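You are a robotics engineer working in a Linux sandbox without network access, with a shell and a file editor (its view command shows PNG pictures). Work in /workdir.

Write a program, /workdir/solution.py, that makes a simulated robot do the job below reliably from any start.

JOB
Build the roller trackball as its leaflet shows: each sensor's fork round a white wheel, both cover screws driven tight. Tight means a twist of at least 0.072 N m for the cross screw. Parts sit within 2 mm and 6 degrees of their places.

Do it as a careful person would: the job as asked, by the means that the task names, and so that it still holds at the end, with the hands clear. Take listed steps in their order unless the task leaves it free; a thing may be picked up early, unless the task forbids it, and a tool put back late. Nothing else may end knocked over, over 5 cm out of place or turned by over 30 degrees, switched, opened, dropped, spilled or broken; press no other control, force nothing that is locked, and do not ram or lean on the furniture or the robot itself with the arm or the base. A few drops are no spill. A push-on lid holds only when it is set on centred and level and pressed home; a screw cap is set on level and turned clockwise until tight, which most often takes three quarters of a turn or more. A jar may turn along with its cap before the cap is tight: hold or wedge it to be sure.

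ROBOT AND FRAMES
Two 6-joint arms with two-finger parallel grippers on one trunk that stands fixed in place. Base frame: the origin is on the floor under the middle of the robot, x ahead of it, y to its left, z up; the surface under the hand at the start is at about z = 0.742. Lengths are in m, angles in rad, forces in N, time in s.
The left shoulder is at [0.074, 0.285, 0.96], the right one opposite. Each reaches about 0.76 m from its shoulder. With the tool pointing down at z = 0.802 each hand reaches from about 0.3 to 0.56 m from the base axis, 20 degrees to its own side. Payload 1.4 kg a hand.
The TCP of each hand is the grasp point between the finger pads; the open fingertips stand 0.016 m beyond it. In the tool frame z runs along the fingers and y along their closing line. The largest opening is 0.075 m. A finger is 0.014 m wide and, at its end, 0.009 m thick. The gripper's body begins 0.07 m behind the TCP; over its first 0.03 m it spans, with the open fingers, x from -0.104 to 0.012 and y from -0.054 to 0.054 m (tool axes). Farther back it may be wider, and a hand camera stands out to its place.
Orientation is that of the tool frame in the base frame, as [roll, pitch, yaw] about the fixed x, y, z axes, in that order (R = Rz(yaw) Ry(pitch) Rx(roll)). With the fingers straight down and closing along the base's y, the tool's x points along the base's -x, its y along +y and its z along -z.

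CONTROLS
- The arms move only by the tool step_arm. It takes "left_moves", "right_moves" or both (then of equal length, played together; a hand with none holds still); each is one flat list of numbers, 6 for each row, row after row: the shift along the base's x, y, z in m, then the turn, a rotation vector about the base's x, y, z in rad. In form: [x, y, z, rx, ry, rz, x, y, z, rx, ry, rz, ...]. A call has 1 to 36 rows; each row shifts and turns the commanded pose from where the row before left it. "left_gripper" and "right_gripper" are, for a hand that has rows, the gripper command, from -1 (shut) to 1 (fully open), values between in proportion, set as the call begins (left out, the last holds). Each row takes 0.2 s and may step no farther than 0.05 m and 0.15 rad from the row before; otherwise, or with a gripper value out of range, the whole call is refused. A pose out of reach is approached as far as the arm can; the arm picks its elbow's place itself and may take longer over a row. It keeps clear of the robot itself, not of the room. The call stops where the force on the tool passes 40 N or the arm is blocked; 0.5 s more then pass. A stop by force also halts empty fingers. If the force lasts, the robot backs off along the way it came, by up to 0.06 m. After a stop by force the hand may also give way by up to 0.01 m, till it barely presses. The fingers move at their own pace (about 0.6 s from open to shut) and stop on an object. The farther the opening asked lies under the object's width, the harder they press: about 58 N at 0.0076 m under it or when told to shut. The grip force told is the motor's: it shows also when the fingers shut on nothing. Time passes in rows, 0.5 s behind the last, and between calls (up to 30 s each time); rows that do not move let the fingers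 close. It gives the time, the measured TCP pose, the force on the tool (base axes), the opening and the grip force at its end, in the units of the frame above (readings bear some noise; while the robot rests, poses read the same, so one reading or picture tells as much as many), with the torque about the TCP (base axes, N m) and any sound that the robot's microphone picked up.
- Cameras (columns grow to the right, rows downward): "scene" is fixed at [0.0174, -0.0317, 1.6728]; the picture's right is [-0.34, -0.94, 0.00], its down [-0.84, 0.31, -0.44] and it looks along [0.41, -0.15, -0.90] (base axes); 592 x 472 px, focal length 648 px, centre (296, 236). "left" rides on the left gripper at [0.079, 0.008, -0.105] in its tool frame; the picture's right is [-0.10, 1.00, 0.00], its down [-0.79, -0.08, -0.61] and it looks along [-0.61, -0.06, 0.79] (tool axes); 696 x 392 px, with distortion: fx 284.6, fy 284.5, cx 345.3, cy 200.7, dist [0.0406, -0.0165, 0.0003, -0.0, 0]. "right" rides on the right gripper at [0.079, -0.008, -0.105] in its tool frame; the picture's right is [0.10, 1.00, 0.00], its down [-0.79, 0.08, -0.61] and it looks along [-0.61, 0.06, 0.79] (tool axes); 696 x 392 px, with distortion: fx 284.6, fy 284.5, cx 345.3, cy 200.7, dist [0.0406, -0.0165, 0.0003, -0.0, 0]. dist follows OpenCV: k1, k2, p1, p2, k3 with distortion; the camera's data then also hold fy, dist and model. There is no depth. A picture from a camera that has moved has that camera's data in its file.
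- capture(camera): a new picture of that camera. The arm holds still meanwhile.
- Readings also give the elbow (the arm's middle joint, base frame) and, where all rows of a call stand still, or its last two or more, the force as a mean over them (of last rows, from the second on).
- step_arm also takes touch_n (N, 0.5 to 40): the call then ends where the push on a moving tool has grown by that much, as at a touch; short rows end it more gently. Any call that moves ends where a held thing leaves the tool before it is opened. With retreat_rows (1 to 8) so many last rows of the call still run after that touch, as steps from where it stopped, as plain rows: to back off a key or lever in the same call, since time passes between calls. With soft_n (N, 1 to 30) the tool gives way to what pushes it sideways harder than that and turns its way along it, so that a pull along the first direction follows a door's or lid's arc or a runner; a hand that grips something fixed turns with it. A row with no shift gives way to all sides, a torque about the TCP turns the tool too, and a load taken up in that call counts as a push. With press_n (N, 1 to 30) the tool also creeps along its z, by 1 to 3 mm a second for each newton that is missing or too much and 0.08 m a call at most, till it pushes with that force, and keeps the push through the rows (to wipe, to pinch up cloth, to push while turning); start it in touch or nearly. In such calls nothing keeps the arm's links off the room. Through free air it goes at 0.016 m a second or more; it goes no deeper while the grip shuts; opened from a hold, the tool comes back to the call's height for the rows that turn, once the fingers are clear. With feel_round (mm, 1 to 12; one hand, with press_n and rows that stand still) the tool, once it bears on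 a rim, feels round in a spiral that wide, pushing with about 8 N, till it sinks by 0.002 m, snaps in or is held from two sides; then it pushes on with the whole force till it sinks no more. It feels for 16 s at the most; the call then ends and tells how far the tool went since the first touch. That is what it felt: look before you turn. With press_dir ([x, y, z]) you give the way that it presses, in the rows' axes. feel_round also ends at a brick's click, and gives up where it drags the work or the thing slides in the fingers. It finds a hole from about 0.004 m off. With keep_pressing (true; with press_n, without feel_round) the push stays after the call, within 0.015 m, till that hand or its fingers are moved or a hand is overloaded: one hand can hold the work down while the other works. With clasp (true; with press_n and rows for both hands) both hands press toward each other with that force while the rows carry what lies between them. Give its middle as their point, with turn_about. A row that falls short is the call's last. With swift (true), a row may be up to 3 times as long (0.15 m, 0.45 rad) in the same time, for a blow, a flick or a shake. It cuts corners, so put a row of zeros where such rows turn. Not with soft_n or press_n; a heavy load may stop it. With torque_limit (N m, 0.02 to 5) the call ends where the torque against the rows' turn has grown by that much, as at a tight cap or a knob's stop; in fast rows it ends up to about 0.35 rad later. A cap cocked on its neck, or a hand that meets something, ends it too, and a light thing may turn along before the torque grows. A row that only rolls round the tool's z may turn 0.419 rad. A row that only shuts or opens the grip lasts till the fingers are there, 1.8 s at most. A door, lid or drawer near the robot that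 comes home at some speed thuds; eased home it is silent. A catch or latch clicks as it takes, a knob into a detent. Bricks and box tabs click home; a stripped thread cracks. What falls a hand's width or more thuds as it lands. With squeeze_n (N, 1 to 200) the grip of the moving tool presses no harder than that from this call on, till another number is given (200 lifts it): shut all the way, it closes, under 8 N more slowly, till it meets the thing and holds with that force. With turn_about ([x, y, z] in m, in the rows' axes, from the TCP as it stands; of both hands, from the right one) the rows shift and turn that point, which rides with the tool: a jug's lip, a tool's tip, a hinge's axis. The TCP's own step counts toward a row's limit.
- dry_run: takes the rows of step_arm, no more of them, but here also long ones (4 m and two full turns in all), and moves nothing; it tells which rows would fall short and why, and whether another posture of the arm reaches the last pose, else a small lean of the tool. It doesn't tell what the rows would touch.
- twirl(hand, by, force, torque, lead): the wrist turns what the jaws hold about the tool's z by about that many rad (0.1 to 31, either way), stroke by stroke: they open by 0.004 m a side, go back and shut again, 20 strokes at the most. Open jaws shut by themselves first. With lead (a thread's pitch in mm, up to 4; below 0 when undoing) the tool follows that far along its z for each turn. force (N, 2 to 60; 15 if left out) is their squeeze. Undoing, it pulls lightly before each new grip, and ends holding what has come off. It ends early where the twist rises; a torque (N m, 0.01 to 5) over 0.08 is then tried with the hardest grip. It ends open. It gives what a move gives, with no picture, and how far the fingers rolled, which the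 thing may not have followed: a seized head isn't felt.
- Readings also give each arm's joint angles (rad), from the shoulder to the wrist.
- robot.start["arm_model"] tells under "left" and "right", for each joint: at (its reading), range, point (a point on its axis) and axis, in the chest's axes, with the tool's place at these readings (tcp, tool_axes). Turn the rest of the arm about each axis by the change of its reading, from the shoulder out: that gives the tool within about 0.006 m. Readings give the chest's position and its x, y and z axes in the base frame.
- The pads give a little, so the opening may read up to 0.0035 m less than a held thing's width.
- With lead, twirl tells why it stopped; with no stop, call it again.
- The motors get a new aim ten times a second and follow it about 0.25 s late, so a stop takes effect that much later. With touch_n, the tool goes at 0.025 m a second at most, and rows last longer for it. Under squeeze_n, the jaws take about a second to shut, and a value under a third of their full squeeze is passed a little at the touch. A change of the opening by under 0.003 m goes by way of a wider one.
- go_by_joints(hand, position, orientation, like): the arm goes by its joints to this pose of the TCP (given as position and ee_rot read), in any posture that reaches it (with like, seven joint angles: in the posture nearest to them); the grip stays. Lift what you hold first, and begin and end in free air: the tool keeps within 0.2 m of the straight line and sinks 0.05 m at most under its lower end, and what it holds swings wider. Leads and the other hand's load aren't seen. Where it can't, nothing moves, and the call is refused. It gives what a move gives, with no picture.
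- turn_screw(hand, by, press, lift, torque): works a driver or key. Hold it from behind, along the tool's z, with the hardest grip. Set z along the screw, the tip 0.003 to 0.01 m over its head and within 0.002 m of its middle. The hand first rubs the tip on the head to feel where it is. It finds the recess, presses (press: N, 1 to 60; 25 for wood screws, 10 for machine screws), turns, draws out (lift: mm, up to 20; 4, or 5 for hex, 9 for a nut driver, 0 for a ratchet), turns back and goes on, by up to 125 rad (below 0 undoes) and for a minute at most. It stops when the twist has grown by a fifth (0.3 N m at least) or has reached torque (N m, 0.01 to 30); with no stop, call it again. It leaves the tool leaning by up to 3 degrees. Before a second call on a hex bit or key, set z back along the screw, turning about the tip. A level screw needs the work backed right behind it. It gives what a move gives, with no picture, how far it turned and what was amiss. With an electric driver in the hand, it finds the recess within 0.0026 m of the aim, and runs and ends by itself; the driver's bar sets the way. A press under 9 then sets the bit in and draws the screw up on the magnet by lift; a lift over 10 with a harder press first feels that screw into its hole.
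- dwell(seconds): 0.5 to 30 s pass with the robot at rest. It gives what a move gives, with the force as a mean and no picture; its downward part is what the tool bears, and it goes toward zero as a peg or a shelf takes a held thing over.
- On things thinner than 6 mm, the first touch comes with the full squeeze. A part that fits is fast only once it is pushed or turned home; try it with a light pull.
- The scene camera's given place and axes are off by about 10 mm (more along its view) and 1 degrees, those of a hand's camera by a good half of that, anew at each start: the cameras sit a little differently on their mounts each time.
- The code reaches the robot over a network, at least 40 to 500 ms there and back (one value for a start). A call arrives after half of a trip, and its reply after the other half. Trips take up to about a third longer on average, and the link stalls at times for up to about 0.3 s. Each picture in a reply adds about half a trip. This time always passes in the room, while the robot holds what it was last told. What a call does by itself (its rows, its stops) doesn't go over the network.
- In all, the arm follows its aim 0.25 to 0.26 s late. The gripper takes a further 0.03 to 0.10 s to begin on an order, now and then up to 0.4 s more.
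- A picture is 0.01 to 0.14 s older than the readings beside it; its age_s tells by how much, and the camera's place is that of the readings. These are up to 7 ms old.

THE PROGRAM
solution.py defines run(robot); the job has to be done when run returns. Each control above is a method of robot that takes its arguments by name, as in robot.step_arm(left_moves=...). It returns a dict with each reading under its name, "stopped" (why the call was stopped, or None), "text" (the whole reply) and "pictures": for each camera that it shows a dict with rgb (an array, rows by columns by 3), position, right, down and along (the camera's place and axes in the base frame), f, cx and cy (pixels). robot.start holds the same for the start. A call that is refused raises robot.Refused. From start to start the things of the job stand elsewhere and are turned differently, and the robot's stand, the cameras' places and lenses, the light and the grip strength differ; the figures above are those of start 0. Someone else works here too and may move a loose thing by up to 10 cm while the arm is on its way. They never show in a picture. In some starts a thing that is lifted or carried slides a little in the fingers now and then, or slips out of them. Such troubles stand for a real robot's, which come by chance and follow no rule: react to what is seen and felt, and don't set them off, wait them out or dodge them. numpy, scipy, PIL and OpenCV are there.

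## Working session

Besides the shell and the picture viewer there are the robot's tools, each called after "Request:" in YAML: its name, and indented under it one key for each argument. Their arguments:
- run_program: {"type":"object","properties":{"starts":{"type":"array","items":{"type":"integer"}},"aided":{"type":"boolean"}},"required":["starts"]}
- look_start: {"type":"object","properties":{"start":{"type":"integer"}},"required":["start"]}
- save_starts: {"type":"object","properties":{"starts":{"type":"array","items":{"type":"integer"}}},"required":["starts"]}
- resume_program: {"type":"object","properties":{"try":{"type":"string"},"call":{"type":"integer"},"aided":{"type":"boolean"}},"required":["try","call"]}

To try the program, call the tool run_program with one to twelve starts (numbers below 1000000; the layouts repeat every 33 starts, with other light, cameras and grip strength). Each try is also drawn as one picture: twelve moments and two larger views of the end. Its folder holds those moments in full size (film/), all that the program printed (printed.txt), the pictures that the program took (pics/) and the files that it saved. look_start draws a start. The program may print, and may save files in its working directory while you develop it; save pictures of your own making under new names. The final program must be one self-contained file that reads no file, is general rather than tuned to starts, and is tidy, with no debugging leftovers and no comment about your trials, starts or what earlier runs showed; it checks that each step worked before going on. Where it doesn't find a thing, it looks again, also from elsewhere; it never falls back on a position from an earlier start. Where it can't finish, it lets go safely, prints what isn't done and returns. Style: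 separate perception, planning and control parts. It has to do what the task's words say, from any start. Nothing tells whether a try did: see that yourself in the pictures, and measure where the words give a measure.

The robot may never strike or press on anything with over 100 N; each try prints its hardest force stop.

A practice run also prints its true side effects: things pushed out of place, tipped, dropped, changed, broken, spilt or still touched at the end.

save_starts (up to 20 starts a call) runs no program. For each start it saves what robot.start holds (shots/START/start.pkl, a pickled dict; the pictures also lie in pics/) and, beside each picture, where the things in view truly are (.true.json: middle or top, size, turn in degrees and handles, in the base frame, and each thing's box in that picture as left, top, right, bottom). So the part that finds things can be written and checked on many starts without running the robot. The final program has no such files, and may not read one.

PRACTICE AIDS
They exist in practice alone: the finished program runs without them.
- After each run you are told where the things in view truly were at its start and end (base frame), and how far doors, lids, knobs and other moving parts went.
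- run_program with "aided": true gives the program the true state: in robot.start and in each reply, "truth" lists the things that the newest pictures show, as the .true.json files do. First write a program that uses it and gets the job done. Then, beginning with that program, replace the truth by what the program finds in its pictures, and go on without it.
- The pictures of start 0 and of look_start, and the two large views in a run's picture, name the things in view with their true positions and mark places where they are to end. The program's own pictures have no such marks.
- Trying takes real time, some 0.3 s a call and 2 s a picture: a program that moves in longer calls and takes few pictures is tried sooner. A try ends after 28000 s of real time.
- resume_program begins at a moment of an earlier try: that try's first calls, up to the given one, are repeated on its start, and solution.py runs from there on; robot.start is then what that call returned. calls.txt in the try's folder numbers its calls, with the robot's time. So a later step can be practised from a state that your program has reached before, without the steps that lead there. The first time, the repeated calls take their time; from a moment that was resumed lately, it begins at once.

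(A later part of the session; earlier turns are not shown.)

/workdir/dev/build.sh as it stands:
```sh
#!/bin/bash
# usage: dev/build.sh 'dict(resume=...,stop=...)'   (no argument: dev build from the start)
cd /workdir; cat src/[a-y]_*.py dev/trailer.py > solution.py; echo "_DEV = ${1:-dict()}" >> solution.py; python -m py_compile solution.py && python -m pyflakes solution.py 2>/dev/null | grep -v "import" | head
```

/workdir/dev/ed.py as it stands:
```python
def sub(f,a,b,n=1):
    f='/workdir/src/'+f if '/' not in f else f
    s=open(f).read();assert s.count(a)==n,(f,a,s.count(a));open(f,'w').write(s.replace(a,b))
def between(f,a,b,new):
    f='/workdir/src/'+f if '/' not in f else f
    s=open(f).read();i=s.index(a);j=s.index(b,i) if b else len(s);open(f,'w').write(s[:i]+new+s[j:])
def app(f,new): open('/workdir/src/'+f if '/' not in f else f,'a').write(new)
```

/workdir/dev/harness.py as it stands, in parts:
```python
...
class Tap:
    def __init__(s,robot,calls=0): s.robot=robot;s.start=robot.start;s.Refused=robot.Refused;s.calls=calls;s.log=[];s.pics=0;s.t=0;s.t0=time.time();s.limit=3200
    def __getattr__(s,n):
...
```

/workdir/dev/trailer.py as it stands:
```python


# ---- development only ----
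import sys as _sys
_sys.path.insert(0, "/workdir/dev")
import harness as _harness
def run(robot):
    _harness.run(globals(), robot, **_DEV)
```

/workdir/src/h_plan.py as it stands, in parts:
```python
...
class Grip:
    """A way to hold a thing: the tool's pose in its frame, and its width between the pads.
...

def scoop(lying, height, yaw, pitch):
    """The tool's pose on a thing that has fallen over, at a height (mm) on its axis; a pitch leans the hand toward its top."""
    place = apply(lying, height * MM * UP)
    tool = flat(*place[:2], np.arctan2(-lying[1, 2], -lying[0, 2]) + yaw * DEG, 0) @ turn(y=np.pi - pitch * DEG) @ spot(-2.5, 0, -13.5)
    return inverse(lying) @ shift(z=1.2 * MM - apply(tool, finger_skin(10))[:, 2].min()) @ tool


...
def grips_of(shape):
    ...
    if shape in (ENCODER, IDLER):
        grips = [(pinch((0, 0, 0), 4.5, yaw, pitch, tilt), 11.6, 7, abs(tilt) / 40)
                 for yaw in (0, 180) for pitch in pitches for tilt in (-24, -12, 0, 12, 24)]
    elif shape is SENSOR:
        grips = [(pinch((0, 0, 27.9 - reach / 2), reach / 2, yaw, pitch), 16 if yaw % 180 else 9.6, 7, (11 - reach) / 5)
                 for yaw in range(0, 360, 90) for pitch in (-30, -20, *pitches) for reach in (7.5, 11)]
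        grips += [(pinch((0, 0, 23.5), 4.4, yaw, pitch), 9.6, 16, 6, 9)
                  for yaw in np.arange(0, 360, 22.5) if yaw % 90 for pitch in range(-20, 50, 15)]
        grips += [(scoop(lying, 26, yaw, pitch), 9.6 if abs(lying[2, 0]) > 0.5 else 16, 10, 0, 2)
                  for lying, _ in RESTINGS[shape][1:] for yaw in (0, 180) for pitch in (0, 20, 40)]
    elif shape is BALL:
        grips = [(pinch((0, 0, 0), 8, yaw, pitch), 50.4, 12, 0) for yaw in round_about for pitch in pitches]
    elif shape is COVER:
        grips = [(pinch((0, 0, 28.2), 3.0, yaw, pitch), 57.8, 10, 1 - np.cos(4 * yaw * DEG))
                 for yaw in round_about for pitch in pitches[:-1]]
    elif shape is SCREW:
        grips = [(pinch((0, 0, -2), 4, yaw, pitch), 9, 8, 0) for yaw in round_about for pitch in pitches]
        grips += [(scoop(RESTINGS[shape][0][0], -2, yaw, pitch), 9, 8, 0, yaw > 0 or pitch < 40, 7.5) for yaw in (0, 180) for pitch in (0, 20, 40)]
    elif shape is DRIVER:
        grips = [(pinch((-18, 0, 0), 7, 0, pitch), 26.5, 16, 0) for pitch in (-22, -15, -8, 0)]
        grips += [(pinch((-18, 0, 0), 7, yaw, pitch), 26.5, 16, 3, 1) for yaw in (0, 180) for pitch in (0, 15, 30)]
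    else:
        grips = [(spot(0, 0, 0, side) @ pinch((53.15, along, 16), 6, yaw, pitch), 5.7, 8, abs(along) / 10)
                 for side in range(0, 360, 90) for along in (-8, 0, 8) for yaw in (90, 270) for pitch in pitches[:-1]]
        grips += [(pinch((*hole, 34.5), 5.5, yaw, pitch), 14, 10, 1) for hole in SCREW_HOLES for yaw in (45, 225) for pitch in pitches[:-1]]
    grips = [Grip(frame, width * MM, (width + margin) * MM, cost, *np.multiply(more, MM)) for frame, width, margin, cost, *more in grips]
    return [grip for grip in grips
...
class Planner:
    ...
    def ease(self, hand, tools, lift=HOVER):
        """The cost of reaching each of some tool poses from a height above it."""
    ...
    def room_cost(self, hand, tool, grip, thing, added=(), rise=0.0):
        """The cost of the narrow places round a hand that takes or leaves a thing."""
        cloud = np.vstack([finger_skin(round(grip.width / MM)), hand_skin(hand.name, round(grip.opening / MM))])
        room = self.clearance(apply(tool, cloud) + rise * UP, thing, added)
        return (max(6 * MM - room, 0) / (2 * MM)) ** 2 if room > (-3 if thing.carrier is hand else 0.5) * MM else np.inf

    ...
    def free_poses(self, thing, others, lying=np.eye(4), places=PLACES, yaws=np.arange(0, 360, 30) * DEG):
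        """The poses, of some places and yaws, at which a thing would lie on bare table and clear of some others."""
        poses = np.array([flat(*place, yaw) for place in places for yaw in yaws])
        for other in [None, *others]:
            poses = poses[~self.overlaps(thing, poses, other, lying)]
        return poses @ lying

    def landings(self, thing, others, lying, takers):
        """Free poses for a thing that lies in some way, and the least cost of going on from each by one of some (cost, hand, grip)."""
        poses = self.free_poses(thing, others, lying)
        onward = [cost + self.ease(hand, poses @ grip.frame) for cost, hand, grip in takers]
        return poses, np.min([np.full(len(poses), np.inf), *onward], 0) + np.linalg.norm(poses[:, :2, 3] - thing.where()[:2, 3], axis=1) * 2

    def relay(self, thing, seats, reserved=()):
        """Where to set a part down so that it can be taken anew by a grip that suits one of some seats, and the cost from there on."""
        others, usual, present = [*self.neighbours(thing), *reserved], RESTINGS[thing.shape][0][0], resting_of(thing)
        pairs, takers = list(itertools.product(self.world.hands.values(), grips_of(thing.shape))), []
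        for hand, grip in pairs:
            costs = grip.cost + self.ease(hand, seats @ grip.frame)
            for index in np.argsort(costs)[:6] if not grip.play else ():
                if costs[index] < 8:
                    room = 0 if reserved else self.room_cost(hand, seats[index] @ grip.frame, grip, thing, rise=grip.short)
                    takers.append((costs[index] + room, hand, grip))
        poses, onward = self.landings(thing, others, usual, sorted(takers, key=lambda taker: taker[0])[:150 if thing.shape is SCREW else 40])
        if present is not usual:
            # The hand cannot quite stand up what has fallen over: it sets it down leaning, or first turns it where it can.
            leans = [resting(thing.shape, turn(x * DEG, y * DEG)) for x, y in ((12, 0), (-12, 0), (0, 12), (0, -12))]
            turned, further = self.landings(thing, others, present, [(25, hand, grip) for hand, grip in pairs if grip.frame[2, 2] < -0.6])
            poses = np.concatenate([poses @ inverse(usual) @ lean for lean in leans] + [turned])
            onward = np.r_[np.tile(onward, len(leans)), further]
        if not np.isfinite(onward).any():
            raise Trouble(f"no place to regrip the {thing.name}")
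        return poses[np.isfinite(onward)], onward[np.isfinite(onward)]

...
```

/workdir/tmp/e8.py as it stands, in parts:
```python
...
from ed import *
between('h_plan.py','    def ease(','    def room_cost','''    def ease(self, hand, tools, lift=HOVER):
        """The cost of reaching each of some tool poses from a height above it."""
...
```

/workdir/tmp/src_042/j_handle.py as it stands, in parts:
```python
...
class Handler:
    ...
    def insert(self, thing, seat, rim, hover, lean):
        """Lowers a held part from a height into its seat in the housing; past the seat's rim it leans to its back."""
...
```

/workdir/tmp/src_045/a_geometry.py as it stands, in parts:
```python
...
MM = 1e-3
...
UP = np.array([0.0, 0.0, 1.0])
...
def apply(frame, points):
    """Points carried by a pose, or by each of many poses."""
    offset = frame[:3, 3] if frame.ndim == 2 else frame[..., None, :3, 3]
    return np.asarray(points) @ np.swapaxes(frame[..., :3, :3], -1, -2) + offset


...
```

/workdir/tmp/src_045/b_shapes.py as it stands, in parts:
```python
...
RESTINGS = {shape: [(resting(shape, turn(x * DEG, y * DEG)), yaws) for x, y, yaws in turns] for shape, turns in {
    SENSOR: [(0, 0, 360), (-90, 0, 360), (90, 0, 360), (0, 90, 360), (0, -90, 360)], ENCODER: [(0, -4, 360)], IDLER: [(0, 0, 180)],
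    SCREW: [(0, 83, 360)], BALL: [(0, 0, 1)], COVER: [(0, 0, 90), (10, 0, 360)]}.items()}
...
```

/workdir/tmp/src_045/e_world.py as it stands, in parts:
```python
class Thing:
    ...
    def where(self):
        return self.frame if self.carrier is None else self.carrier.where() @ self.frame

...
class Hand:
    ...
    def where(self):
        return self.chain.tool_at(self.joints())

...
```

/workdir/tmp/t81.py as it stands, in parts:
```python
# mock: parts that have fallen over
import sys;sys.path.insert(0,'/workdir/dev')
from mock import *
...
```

```bash
cd /workdir && cat > tmp/e9.py <<'E'
import sys;sys.path.insert(0,'/workdir/dev')
from ed import *
sub('h_plan.py','''def scoop(lying, height, yaw, pitch):
    """The tool's pose on a thing that has fallen over, at a height (mm) on its axis; a pitch leans the hand toward its top."""
    place = apply(lying, height * MM * UP)
''','''def scoop(lying, point, yaw, pitch):
    """The tool's pose that pinches a point (mm) of a thing that has fallen over; at no yaw, a pitch leans the hand toward its top."""
    place = apply(lying, np.multiply(point, MM))
''')
sub('h_plan.py','''        grips += [(scoop(lying, 26, yaw, pitch), 9.6 if abs(lying[2, 0]) > 0.5 else 16, 10, 0, 2)
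                  for lying, _ in RESTINGS[shape][1:] for yaw in (0, 180) for pitch in (0, 20, 40)]
''','''        for lying, _ in RESTINGS[shape][1:]:
            grips += [(scoop(lying, (0, 0, 26), 0, 40), 9.6 if abs(lying[2, 0]) > 0.5 else 16, 10, 0, 2)]
            grips += [(scoop(lying, (0, -3.15, 13.5), yaw, pitch), 28 if yaw % 180 else 16, 10, 0, 2)
                      for yaw in range(0, 360, 90) for pitch in (-12, 5, 25)]
''')
sub('h_plan.py','''        grips += [(scoop(RESTINGS[shape][0][0], -2, yaw, pitch), 9, 8, 0, yaw > 0 or pitch < 40, 7.5) for yaw in (0, 180) for pitch in (0, 20, 40)]
''','''        grips += [(scoop(RESTINGS[shape][0][0], (0, 0, -2), 0, 40), 9, 8, 0, 0, 7.5)]
        grips += [(scoop(RESTINGS[shape][0][0], (0, 0, -2), yaw, pitch), 9, 8, 0, 1) for yaw in (0, 180) for pitch in (-12, 5, 25)]
''')
between('h_plan.py','        poses = self.free_poses(thing, others, lying)\n','    def relay','''        poses = self.free_poses(thing, others, lying)
        costs = np.array([cost + self.ease(hand, poses @ grip.frame) for cost, hand, grip in takers] + [np.full(len(poses), np.inf)])
        onward = costs.min(0) + 2 * np.linalg.norm(poses[:, :2, 3] - thing.where()[:2, 3], axis=1)
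        for index in np.flatnonzero(np.isfinite(onward)):
            _, hand, grip = takers[costs[:, index].argmin()]
            onward[index] += self.room_cost(hand, poses[index] @ grip.frame, grip, thing)
        return poses, onward

''')
sub('h_plan.py',"if grip.frame[2, 2] < -0.6])","if grip.play and grip.frame[2, 2] < -0.6])")
E
python tmp/e9.py; (timeout 500 python tmp/t81.py sensor 1 7 > tmp/m1.out 2>&1 & timeout 500 python tmp/t81.py sensor 2 7 > tmp/m2.out 2>&1; wait; cat tmp/m1.out tmp/m2.out | cut -c1-200)
```

```text
start120 3 [0.25 0.03] -165 False cpu 60 r:sen2@10 fit the sensors: there is no room or reach to move the sensor 1
start105 2 [ 0.53 -0.18] 175 True cpu 41 r:sen1@5 l:sen1@40 r:sen1@10 r:sen2@20 r:sen2@20 r:sen2@20 r:sen2@20 r:sen2@10 fit the sensors: no clear way for the left hand
start121 2 [ 0.28 -0.08] 102 True cpu 16 r:sen2@10 l:sen1@40 l:sen1@10
start105 1 [ 0.46 -0.23] 47 True cpu 26 r:sen1@5 l:sen1@40 l:sen1@10 r:sen2@20 r:sen2@10
start128 3 [ 0.27 -0.18] 127 True cpu 26 r:sen2@0 r:sen1@12 r:sen1@40 r:sen1@10 r:sen1@10 r:sen1@10 fit the sensors: no clear way for the right hand
start120 2 [ 0.2  -0.08] 120 False cpu 58 r:sen2@10 fit the sensors: there is no room or reach to move the sensor 1
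start121 2 [ 0.5  -0.14] 155 True cpu 17 r:sen2@10 l:sen1@40 l:sen1@10
start128 2 [ 0.45 -0.05] 178 True cpu 28 r:sen2@0 r:sen1@5 r:sen1@40 r:sen1@10
start128 1 [ 0.3  -0.13] -107 True cpu 16 r:sen2@0 r:sen1@40 r:sen1@10
start116 4 [ 0.48 -0.04] -142 True cpu 18 r:sen2@0 r:sen1@5 r:sen1@40 r:sen1@10
start116 3 [ 0.47 -0.18] 108 True cpu 12 r:sen2@0 r:sen1@40 r:sen1@10
start105 2 [ 0.43 -0.2 ] 136 True cpu 20 l:sen1@40 r:sen1@10 r:sen2@20 r:sen2@10
start105 3 [ 0.58 -0.32] -48 True cpu 26 r:sen1@25 r:sen1@40 r:sen1@0 r:sen2@20 r:sen2@10
start121 1 [ 0.44 -0.3 ] -14 True cpu 24 r:sen2@10 r:sen1@5 r:sen1@40 r:sen1@10
```

```bash
cd /workdir
(timeout 520 python tmp/t81.py driver 1 5 > tmp/m1.out 2>&1 & (timeout 260 python tmp/t81.py roller 2 4; timeout 260 python tmp/t81.py screw 2 4) > tmp/m2.out 2>&1; wait; cat tmp/m1.out tmp/m2.out | cut -c1-400)
```

```text
start120 0 [ 0.38 -0.19] -165 True cpu 6 r:scrr@19 l:scrr@12
start120 0 [ 0.31 -0.18] 39 True cpu 6 r:scrr@12 l:scrr@12
start121 0 [ 0.37 -0.31] -150 True cpu 6 r:scrr@34 l:scrr@19
start121 0 [ 0.25 -0.06] 82 True cpu 6 r:scrr@12 l:scrr@19
Traceback (most recent call last):
  File "/workdir/tmp/t81.py", line 14, in <module>
    part.carrier=None;part.frame=P[0];job.world.set_down(part)
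                                 ~^^^
IndexError: index 0 is out of bounds for axis 0 with size 0
start128 0 [ 0.44 -0.04] -92 True cpu 7 l:enc2@20 r:enc1@16
start116 0 [ 0.49 -0.26] 54 True cpu 7 r:enc1@24 l:enc2@30
start105 0 [ 0.42 -0.15] 52 True cpu 6 l:enc2@20 r:enc1@24
start120 0 [ 0.23 -0.12] 45 False cpu 57 r:enc2@20 fit the encoder rollers: there is no room or reach to move the encoder
start128 0 [ 0.44 -0.06] -92 True cpu 10 r:scr2@0 r:scr1@40
start116 0 [ 0.48 -0.21] 54 True cpu 19 r:scr2@0 r:scr1@5 l:scr1@40
start105 0 [ 0.43 -0.21] 52 True cpu 19 r:scr2@0 r:scr1@5 r:scr1@40
start120 0 [ 0.35 -0.13] 45 False cpu 74 r:scr2@0 put the screws in: no place to regrip the screw 1
```

```bash
cd /workdir && sed -i 's/s.limit=3200/s.limit=4800/' dev/harness.py && (timeout 300 python dev/mock.py 043_start110 > tmp/m1.out 2>&1 & timeout 300 python dev/mock.py 16 > tmp/m2.out 2>&1; wait; cat tmp/m1.out tmp/m2.out) && dev/build.sh 'dict(stop=5)' && tail -2 solution.py
```

```text
043_start110 | (0.37,-0.16,14) calls 272 rows 2611 stand -1 cpu 60 | r:cov r:hou l:enc r:enc r:idl r:sen r:sen r:bal r:cov r:scr r:scr l:scr
16 | (0.33,-0.04,-13) calls 269 rows 2429 stand 2 cpu 56 | r:hou l:enc l:enc r:idl l:sen r:sen r:sen r:bal r:cov r:scr r:scr l:scr
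    _harness.run(globals(), robot, **_DEV)
_DEV = dict(stop=5)
```

Request:
run_program:
  starts: [143,148]
  aided: true

```text
start 143: the program ran to its end; ended at 540 s after 260 calls; force stops 0; side effects: none; picture: runs/045_start143/film.png
truly, at the start (base frame, m): trackball housing middle [0.525, -0.326, 0.762], turned 118.0 degrees; encoder roller middle [0.537, 0.023, 0.76], turned -96.0 degrees; encoder roller middle [0.531, -0.028, 0.76], turned -96.0 degrees; brass idler roller middle [0.52, -0.078, 0.76], turned -96.0 degrees; optical fork sensor middle [0.341, -0.016, 0.756], turned -149.0 degrees; optical fork sensor middle [0.318, -0.071, 0.756], turned -42.0 degrees; red ball middle [0.542, -0.137, 0.779], turned -101.0 degrees; trackball cover middle [0.393, -0.175, 0.757], turned -90.0 degrees; cross screw middle [0.487, -0.121, 0.758], turned 84.0 degrees; white trackball middle [0.318, -0.316, 0.76], turned 106.0 degrees; yellow parts tray middle [0.318, -0.316, 0.75], turned 106.0 degrees; green plug middle [0.308, 0.231, 0.748], turned -90.0 degrees; red plug middle [0.353, 0.231, 0.748], turned -90.0 degrees; blue plug middle [0.398, 0.231, 0.748], turned -90.0 degrees; yellow plug middle [0.443, 0.231, 0.748], turned -90.0 degrees; blue screwdriver middle [0.389, 0.121, 0.757], turned -5.0 degrees
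truly, at the end (base frame, m): trackball housing middle [0.349, -0.178, 0.762], turned 14.0 degrees; encoder roller middle [0.328, -0.19, 0.76], turned -165.0 degrees; encoder roller middle [0.35, -0.153, 0.76], turned -76.0 degrees; brass idler roller middle [0.37, -0.19, 0.76], turned -31.0 degrees; optical fork sensor middle [0.319, -0.213, 0.762], turned 104.0 degrees; optical fork sensor middle [0.366, -0.135, 0.762], turned 15.0 degrees; red ball middle [0.542, -0.137, 0.779], turned -101.0 degrees; trackball cover middle [0.406, -0.383, 0.757], turned -150.0 degrees; cross screw middle [0.487, -0.121, 0.758], turned 84.0 degrees; cross screw middle [0.482, -0.163, 0.758], turned 84.0 degrees; white trackball middle [0.318, -0.316, 0.76], turned 106.0 degrees; yellow parts tray middle [0.318, -0.316, 0.75], turned 106.0 degrees; roller rest middle [0.533, -0.07, 0.751], turned -96.0 degrees; green plug middle [0.308, 0.231, 0.748], turned -90.0 degrees; blue screwdriver middle [0.389, 0.121, 0.757], turned -5.0 degrees; red plug middle [0.353, 0.231, 0.748], turned -90.0 degrees
reached the end: 260 calls, 70 pictures, t 540, real 588

start 148: the program ran to its end; ended at 845 s after 388 calls; force stops 0; side effects: none; picture: runs/045_start148/film.png
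truly, at the start (base frame, m): trackball housing middle [0.253, -0.01, 0.762], turned 2.0 degrees; encoder roller middle [0.461, 0.095, 0.76], turned -88.0 degrees; encoder roller middle [0.463, 0.044, 0.76], turned -88.0 degrees; brass idler roller middle [0.459, -0.007, 0.76], turned -88.0 degrees; optical fork sensor middle [0.412, 0.154, 0.756], turned 46.0 degrees; optical fork sensor middle [0.188, -0.134, 0.756], turned -34.0 degrees; red ball middle [0.497, -0.074, 0.775], turned 92.0 degrees; trackball cover middle [0.32, -0.191, 0.757], turned -87.0 degrees; cross screw middle [0.432, -0.054, 0.758], turned 92.0 degrees; cross screw middle [0.434, -0.096, 0.758], turned 92.0 degrees; blue screwdriver middle [0.283, 0.11, 0.757], turned 16.0 degrees; blue plug middle [0.298, 0.231, 0.748], turned -90.0 degrees; yellow plug middle [0.343, 0.231, 0.748], turned -90.0 degrees; red plug middle [0.253, 0.231, 0.748], turned -90.0 degrees; green plug middle [0.208, 0.231, 0.748], turned -90.0 degrees; roller rest middle [0.47, 0.003, 0.751], turned -88.0 degrees
truly, at the end (base frame, m): trackball housing middle [0.332, -0.045, 0.762], turned -14.0 degrees; encoder roller middle [0.343, -0.023, 0.76], turned -104.0 degrees; encoder roller middle [0.307, -0.045, 0.76], turned 168.0 degrees; brass idler roller middle [0.344, -0.065, 0.76], turned -58.0 degrees; optical fork sensor middle [0.367, -0.015, 0.762], turned -14.0 degrees; optical fork sensor middle [0.288, -0.062, 0.762], turned 76.0 degrees; red ball middle [0.497, -0.073, 0.775], turned 92.0 degrees; trackball cover middle [0.32, -0.191, 0.757], turned -87.0 degrees; cross screw middle [0.432, -0.054, 0.758], turned 92.0 degrees; cross screw middle [0.434, -0.096, 0.758], turned 92.0 degrees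; roller rest middle [0.47, 0.004, 0.751], turned -88.0 degrees; blue screwdriver middle [0.283, 0.11, 0.757], turned 16.0 degrees; white trackball middle [0.349, -0.298, 0.76], turned 101.0 degrees; yellow parts tray middle [0.349, -0.298, 0.75], turned 101.0 degrees; red plug middle [0.253, 0.231, 0.748], turned -90.0 degrees; yellow plug middle [0.343, 0.231, 0.748], turned -90.0 degrees
#194 fit the sensors: the sensor 1 is not where it was expected
#218 fit the sensors: the sensor 1 is not where it was expected
#239 fit the sensors: the sensor 1 is not where it was expected
#262 fit the sensors: the sensor 1 is not where it was expected
reached the end: 388 calls, 93 pictures, t 844, real 862
```

```bash
cd /workdir && awk '/== 4/{f=1} f' runs/045_start148/trace.txt | grep -v "move[0-9]" | grep -v "obs housing\|obs cover\|obs rest\|obs screwd" | cut -c1-210 | head -70; grep identify runs/045_start148/trace.txt | head -6 | cut -c1-210
```

```text
== 4 fit the sensors (call 174, t 366, real 386)
  take sensor 1 left tool z [0.15, -0.09, -0.98] x [-0.83, 0.53, -0.17]
  #179 obs sensor 1 ok 1.03 n111 [1.0 -1.0 -0.0 -0.0 0.0 0.5]
  #181 obs sensor 1 ok 0.88 n94 [-0.1 0.1 -0.2 -0.0 0.0 0.2]
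  #192 jaws 0 -> 0.0 45.0N
  #193 jaws 0.023 -> 22.7 0.0N
!! #194 fit the sensors: the sensor 1 is not where it was expected
   in fit_sensors > fit_all > fit_one_of > take
  #197 identify [387.  210.8 762. ] sensor 1 x1 1.08 - e1.16 [387.2 209.4 741.4 -0.7 0.7 57.2] | 1.08 L e1.16 [387.2 209.5 741.5 -0.7 0.7 57.1]
  #197 obs sensor 1 ok 1.17 n220 [-0.0 -0.0 -0.2 -0.0 0.0 -0.0]
  #200 identify [389.6 208.1 757.1] sensor 1 x2 1.09 L e1.00 [387.1 210.0 742.2 0.3 -1.7 58.2] | 1.09 - e1.00 [387.4 210.1 741.8 0.3 -2.1 58.3]
  #200 obs sensor 1 ok 0.86 n145 [0.3 0.1 0.5 0.4 -0.5 0.5]
  take sensor 1 left tool z [-0.15, 0.09, -0.98] x [-0.83, 0.53, 0.18]
  #203 obs sensor 1 ok 1.18 n151 [-0.2 0.1 0.1 -0.2 0.1 -0.1]
  #205 obs sensor 1 ok 1.03 n122 [0.7 -0.8 -0.2 -0.2 -0.1 0.1]
  #216 jaws 0 -> 0.0 40.1N
  #217 jaws 0.023 -> 23.0 0.1N
!! #218 fit the sensors: the sensor 1 is not where it was expected
   in fit_sensors > fit_all > fit_one_of > take
  #221 identify [386.7 209.8 762. ] sensor 1 x1 1.13 L e1.06 [386.3 211.2 743.2 -0.5 -0.4 61.6] | 1.09 - e0.95 [386.0 211.1 743.5 -1.0 -0.1 58.1]
  #221 obs sensor 1 ok 0.94 n101 [-0.2 -0.5 0.0 -0.0 0.0 -2.4]
  take sensor 1 left tool z [0.15, -0.09, -0.98] x [-0.85, 0.5, -0.17]
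  #224 obs sensor 1 ok 1.02 n109 [-0.3 0.0 0.0 -0.0 -0.0 -0.2]
  #226 obs sensor 1 ok 0.86 n92 [0.1 -0.0 0.1 -0.0 0.0 0.0]
  #237 jaws 0 -> 0.0 44.3N
  #238 jaws 0.023 -> 22.8 0.0N
!! #239 fit the sensors: the sensor 1 is not where it was expected
   in fit_sensors > fit_all > fit_one_of > take
  #244 identify [386.3 210.7 762. ] sensor 1 x1 1.09 L e1.16 [386.5 209.8 741.4 -0.5 0.7 57.9] | 1.09 L e1.17 [386.6 209.9 741.5 -0.6 0.6 56.8]
  #244 obs sensor 1 ok 1.16 n218 [0.2 0.1 -0.4 0.0 0.1 -0.3]
  take sensor 1 left tool z [-0.0, -0.0, -1.0] x [-0.84, 0.54, 0.0]
  #247 obs sensor 1 ok 1.05 n113 [0.4 0.4 0.0 -0.0 0.0 0.3]
  #249 obs sensor 1 ok 1.00 n107 [-0.5 0.1 -0.4 -0.0 0.1 0.1]
  #260 jaws 0 -> 0.1 40.8N
  #261 jaws 0.023 -> 22.8 0.1N
!! #262 fit the sensors: the sensor 1 is not where it was expected
   in fit_sensors > fit_all > fit_one_of > take
  #267 identify [386.1 210.7 762. ] sensor 1 x1 1.10 L e1.17 [386.5 210.0 741.3 -0.3 0.5 57.6] | 1.10 - e1.16 [386.5 210.0 741.2 -0.4 0.4 58.0]
  #267 obs sensor 1 ok 1.15 n214 [0.2 0.1 -0.2 0.0 0.1 0.6]
  take sensor 1 left tool z [0.29, -0.18, -0.94] x [-0.8, 0.49, -0.34]
  #270 obs sensor 1 ok 0.97 n104 [0.3 0.5 0.0 -0.0 0.0 0.3]
  #272 obs sensor 1 ok 0.58 n61 [-0.1 -0.3 -0.3 -0.0 0.0 -0.0]
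  #283 jaws 0 -> 15.2 57.9N
  #285 held sensor 1 0.51 n49 | 0.55 n52 -> [-0.2 -0.0 -0.1 0.2 0.0 -0.1]
  #290 held sensor 1 0.42 n40 | 0.37 n34 -> [-0.0 -0.1 -0.0 0.0 0.1 -0.1]
  #291 obs sensor 1 ok 0.95 n143 [0.2 0.5 -0.8 4.5 -0.3 0.5]
  #291 SIDE sensor 1 ok in tool [-1.3 0.0 1.4 -0.5 4.5 -0.4] vs housing [0.2 0.6 -0.9 4.5 -0.3 0.5]
  #293 held sensor 1 0.38 n28 | 0.52 n42 -> [-4.2 -0.0 -2.8 0.4 4.4 -0.1]
  #294 obs sensor 1 ok 0.70 n110 [-0.2 -1.6 -1.1 -0.1 -0.2 -0.3]
  #294 SIDE sensor 1 ok in tool [-0.9 -0.2 1.7 -0.0 -0.1 0.4] vs housing [-0.2 -1.6 -1.1 -0.1 -0.2 -0.4]
  #301 held sensor 1 0.17 n15 | 0.31 n25
  #302 obs sensor 1 ok 1.07 n169 [-0.1 0.6 -1.9 -3.1 -0.5 -0.4]
  #302 SIDE sensor 1 ok in tool [2.8 -0.2 1.0 -0.2 -3.1 0.6] vs housing [-0.1 0.6 -1.9 -3.1 -0.4 -0.4]
  #304 held sensor 1 0.17 n11 | 0.41 n26
  #305 obs sensor 1 ok 0.72 n106 [0.0 -0.4 0.1 0.1 -0.1 -0.1]
  #305 SIDE sensor 1 ok in tool [-0.4 -0.0 -0.0 -0.0 0.1 0.1] vs housing [-0.0 -0.3 0.2 0.1 -0.1 -0.1]
  release sensor 1 at [26.4 40.7 7.7 -1.1 0.0 -0.8]
  #310 jaws 0.023 -> 22.7 0.1N
  seats sensor 1: 0.63 n44 | 0.66 n45 | 0.73 n110 | 0.78 n118
  take sensor 2 right tool z [-0.34, 0.06, -0.94] x [-0.92, 0.18, 0.34]
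  #318 obs sensor 2 ok 0.84 n110 [-0.1 -0.8 -0.2 -0.2 -0.0 0.0]
  #320 obs sensor 2 ok 0.41 n81 [0.2 0.2 -0.2 0.0 -0.0 0.1]
  #322 jaws 0 -> 14.3 57.9N
  #329 jaws 0.0256 -> 25.5 0.0N
  #333 identify [ 259.8 -334.5  757.9] sensor 2 x1 0.85 L e0.97 [255.3 -330.6 742.9 -0.4 0.2 84.7] | 0.84 L e0.96 [255.2 -330.6 743.0 -0.4 0.2 84.9]
  #333 obs sensor 2 ok 0.98 n123 [0.1 -0.1 0.3 -0.0 0.1 -0.0]
  #336 identify [ 258.2 -330.7  757.9] sensor 2 x2 0.89 L e0.69 [255.5 -328.8 741.4 -0.8 -0.4 84.9] | 0.89 L e0.71 [255.5 -328.9 741.7 -0.6 -0.5 85.6]
  #336 obs sensor 2 ok 0.71 n155 [1.7 0.3 -0.1 -0.0 -0.3 0.2]
  #337 obs sensor 2 ok 0.73 n158 [-0.1 0.2 0.0 -0.1 0.0 0.1]
  take sensor 2 right tool z [-0.02, -0.17, -0.98] x [-0.09, -0.98, 0.17]
  #36 identify [497.  -65.7 772. ] ball x1 1.16 - e0.93 [498.4 -65.7 772.6 -4.3 2.7 2.5]
  #41 identify [405.7 163.4 764. ] sensor 1 x1 0.97 L e0.80 [381.8 208.5 741.1 0.1 0.9 57.6] | 0.92 L e0.69 [382.1 208.4 739.4 0.0 1.2 59.5]
  #44 identify [406.8 163.6 764. ] sensor 2 x1 0.37 - e0.18 [346.8 129.6 742.7 -76.4 58.4 -70.0] | 0.30 L e0.00 [362.2 172.2 742.0 -0.0 -0.0 180.0]
  #49 identify [ 191.1 -126.2  764. ] sensor 2 x1 0.83 L e0.83 [190.2 -129.4 742.8 -1.8 0.5 -32.8] | 0.80 - e0.60 [148.4 -116.1 741.7 -87.6 5.6 7.0]
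  #52 identify [ 189.2 -130.9  757.9] sensor 2 x2 0.96 L e1.03 [189.9 -128.6 741.9 0.1 1.0 -33.5] | 0.96 L e1.03 [190.0 -128.6 742.0 0.1 0.9 -33.7]
  #197 identify [387.  210.8 762. ] sensor 1 x1 1.08 - e1.16 [387.2 209.4 741.4 -0.7 0.7 57.2] | 1.08 L e1.16 [387.2 209.5 741.5 -0.7 0.7 57.1]
```

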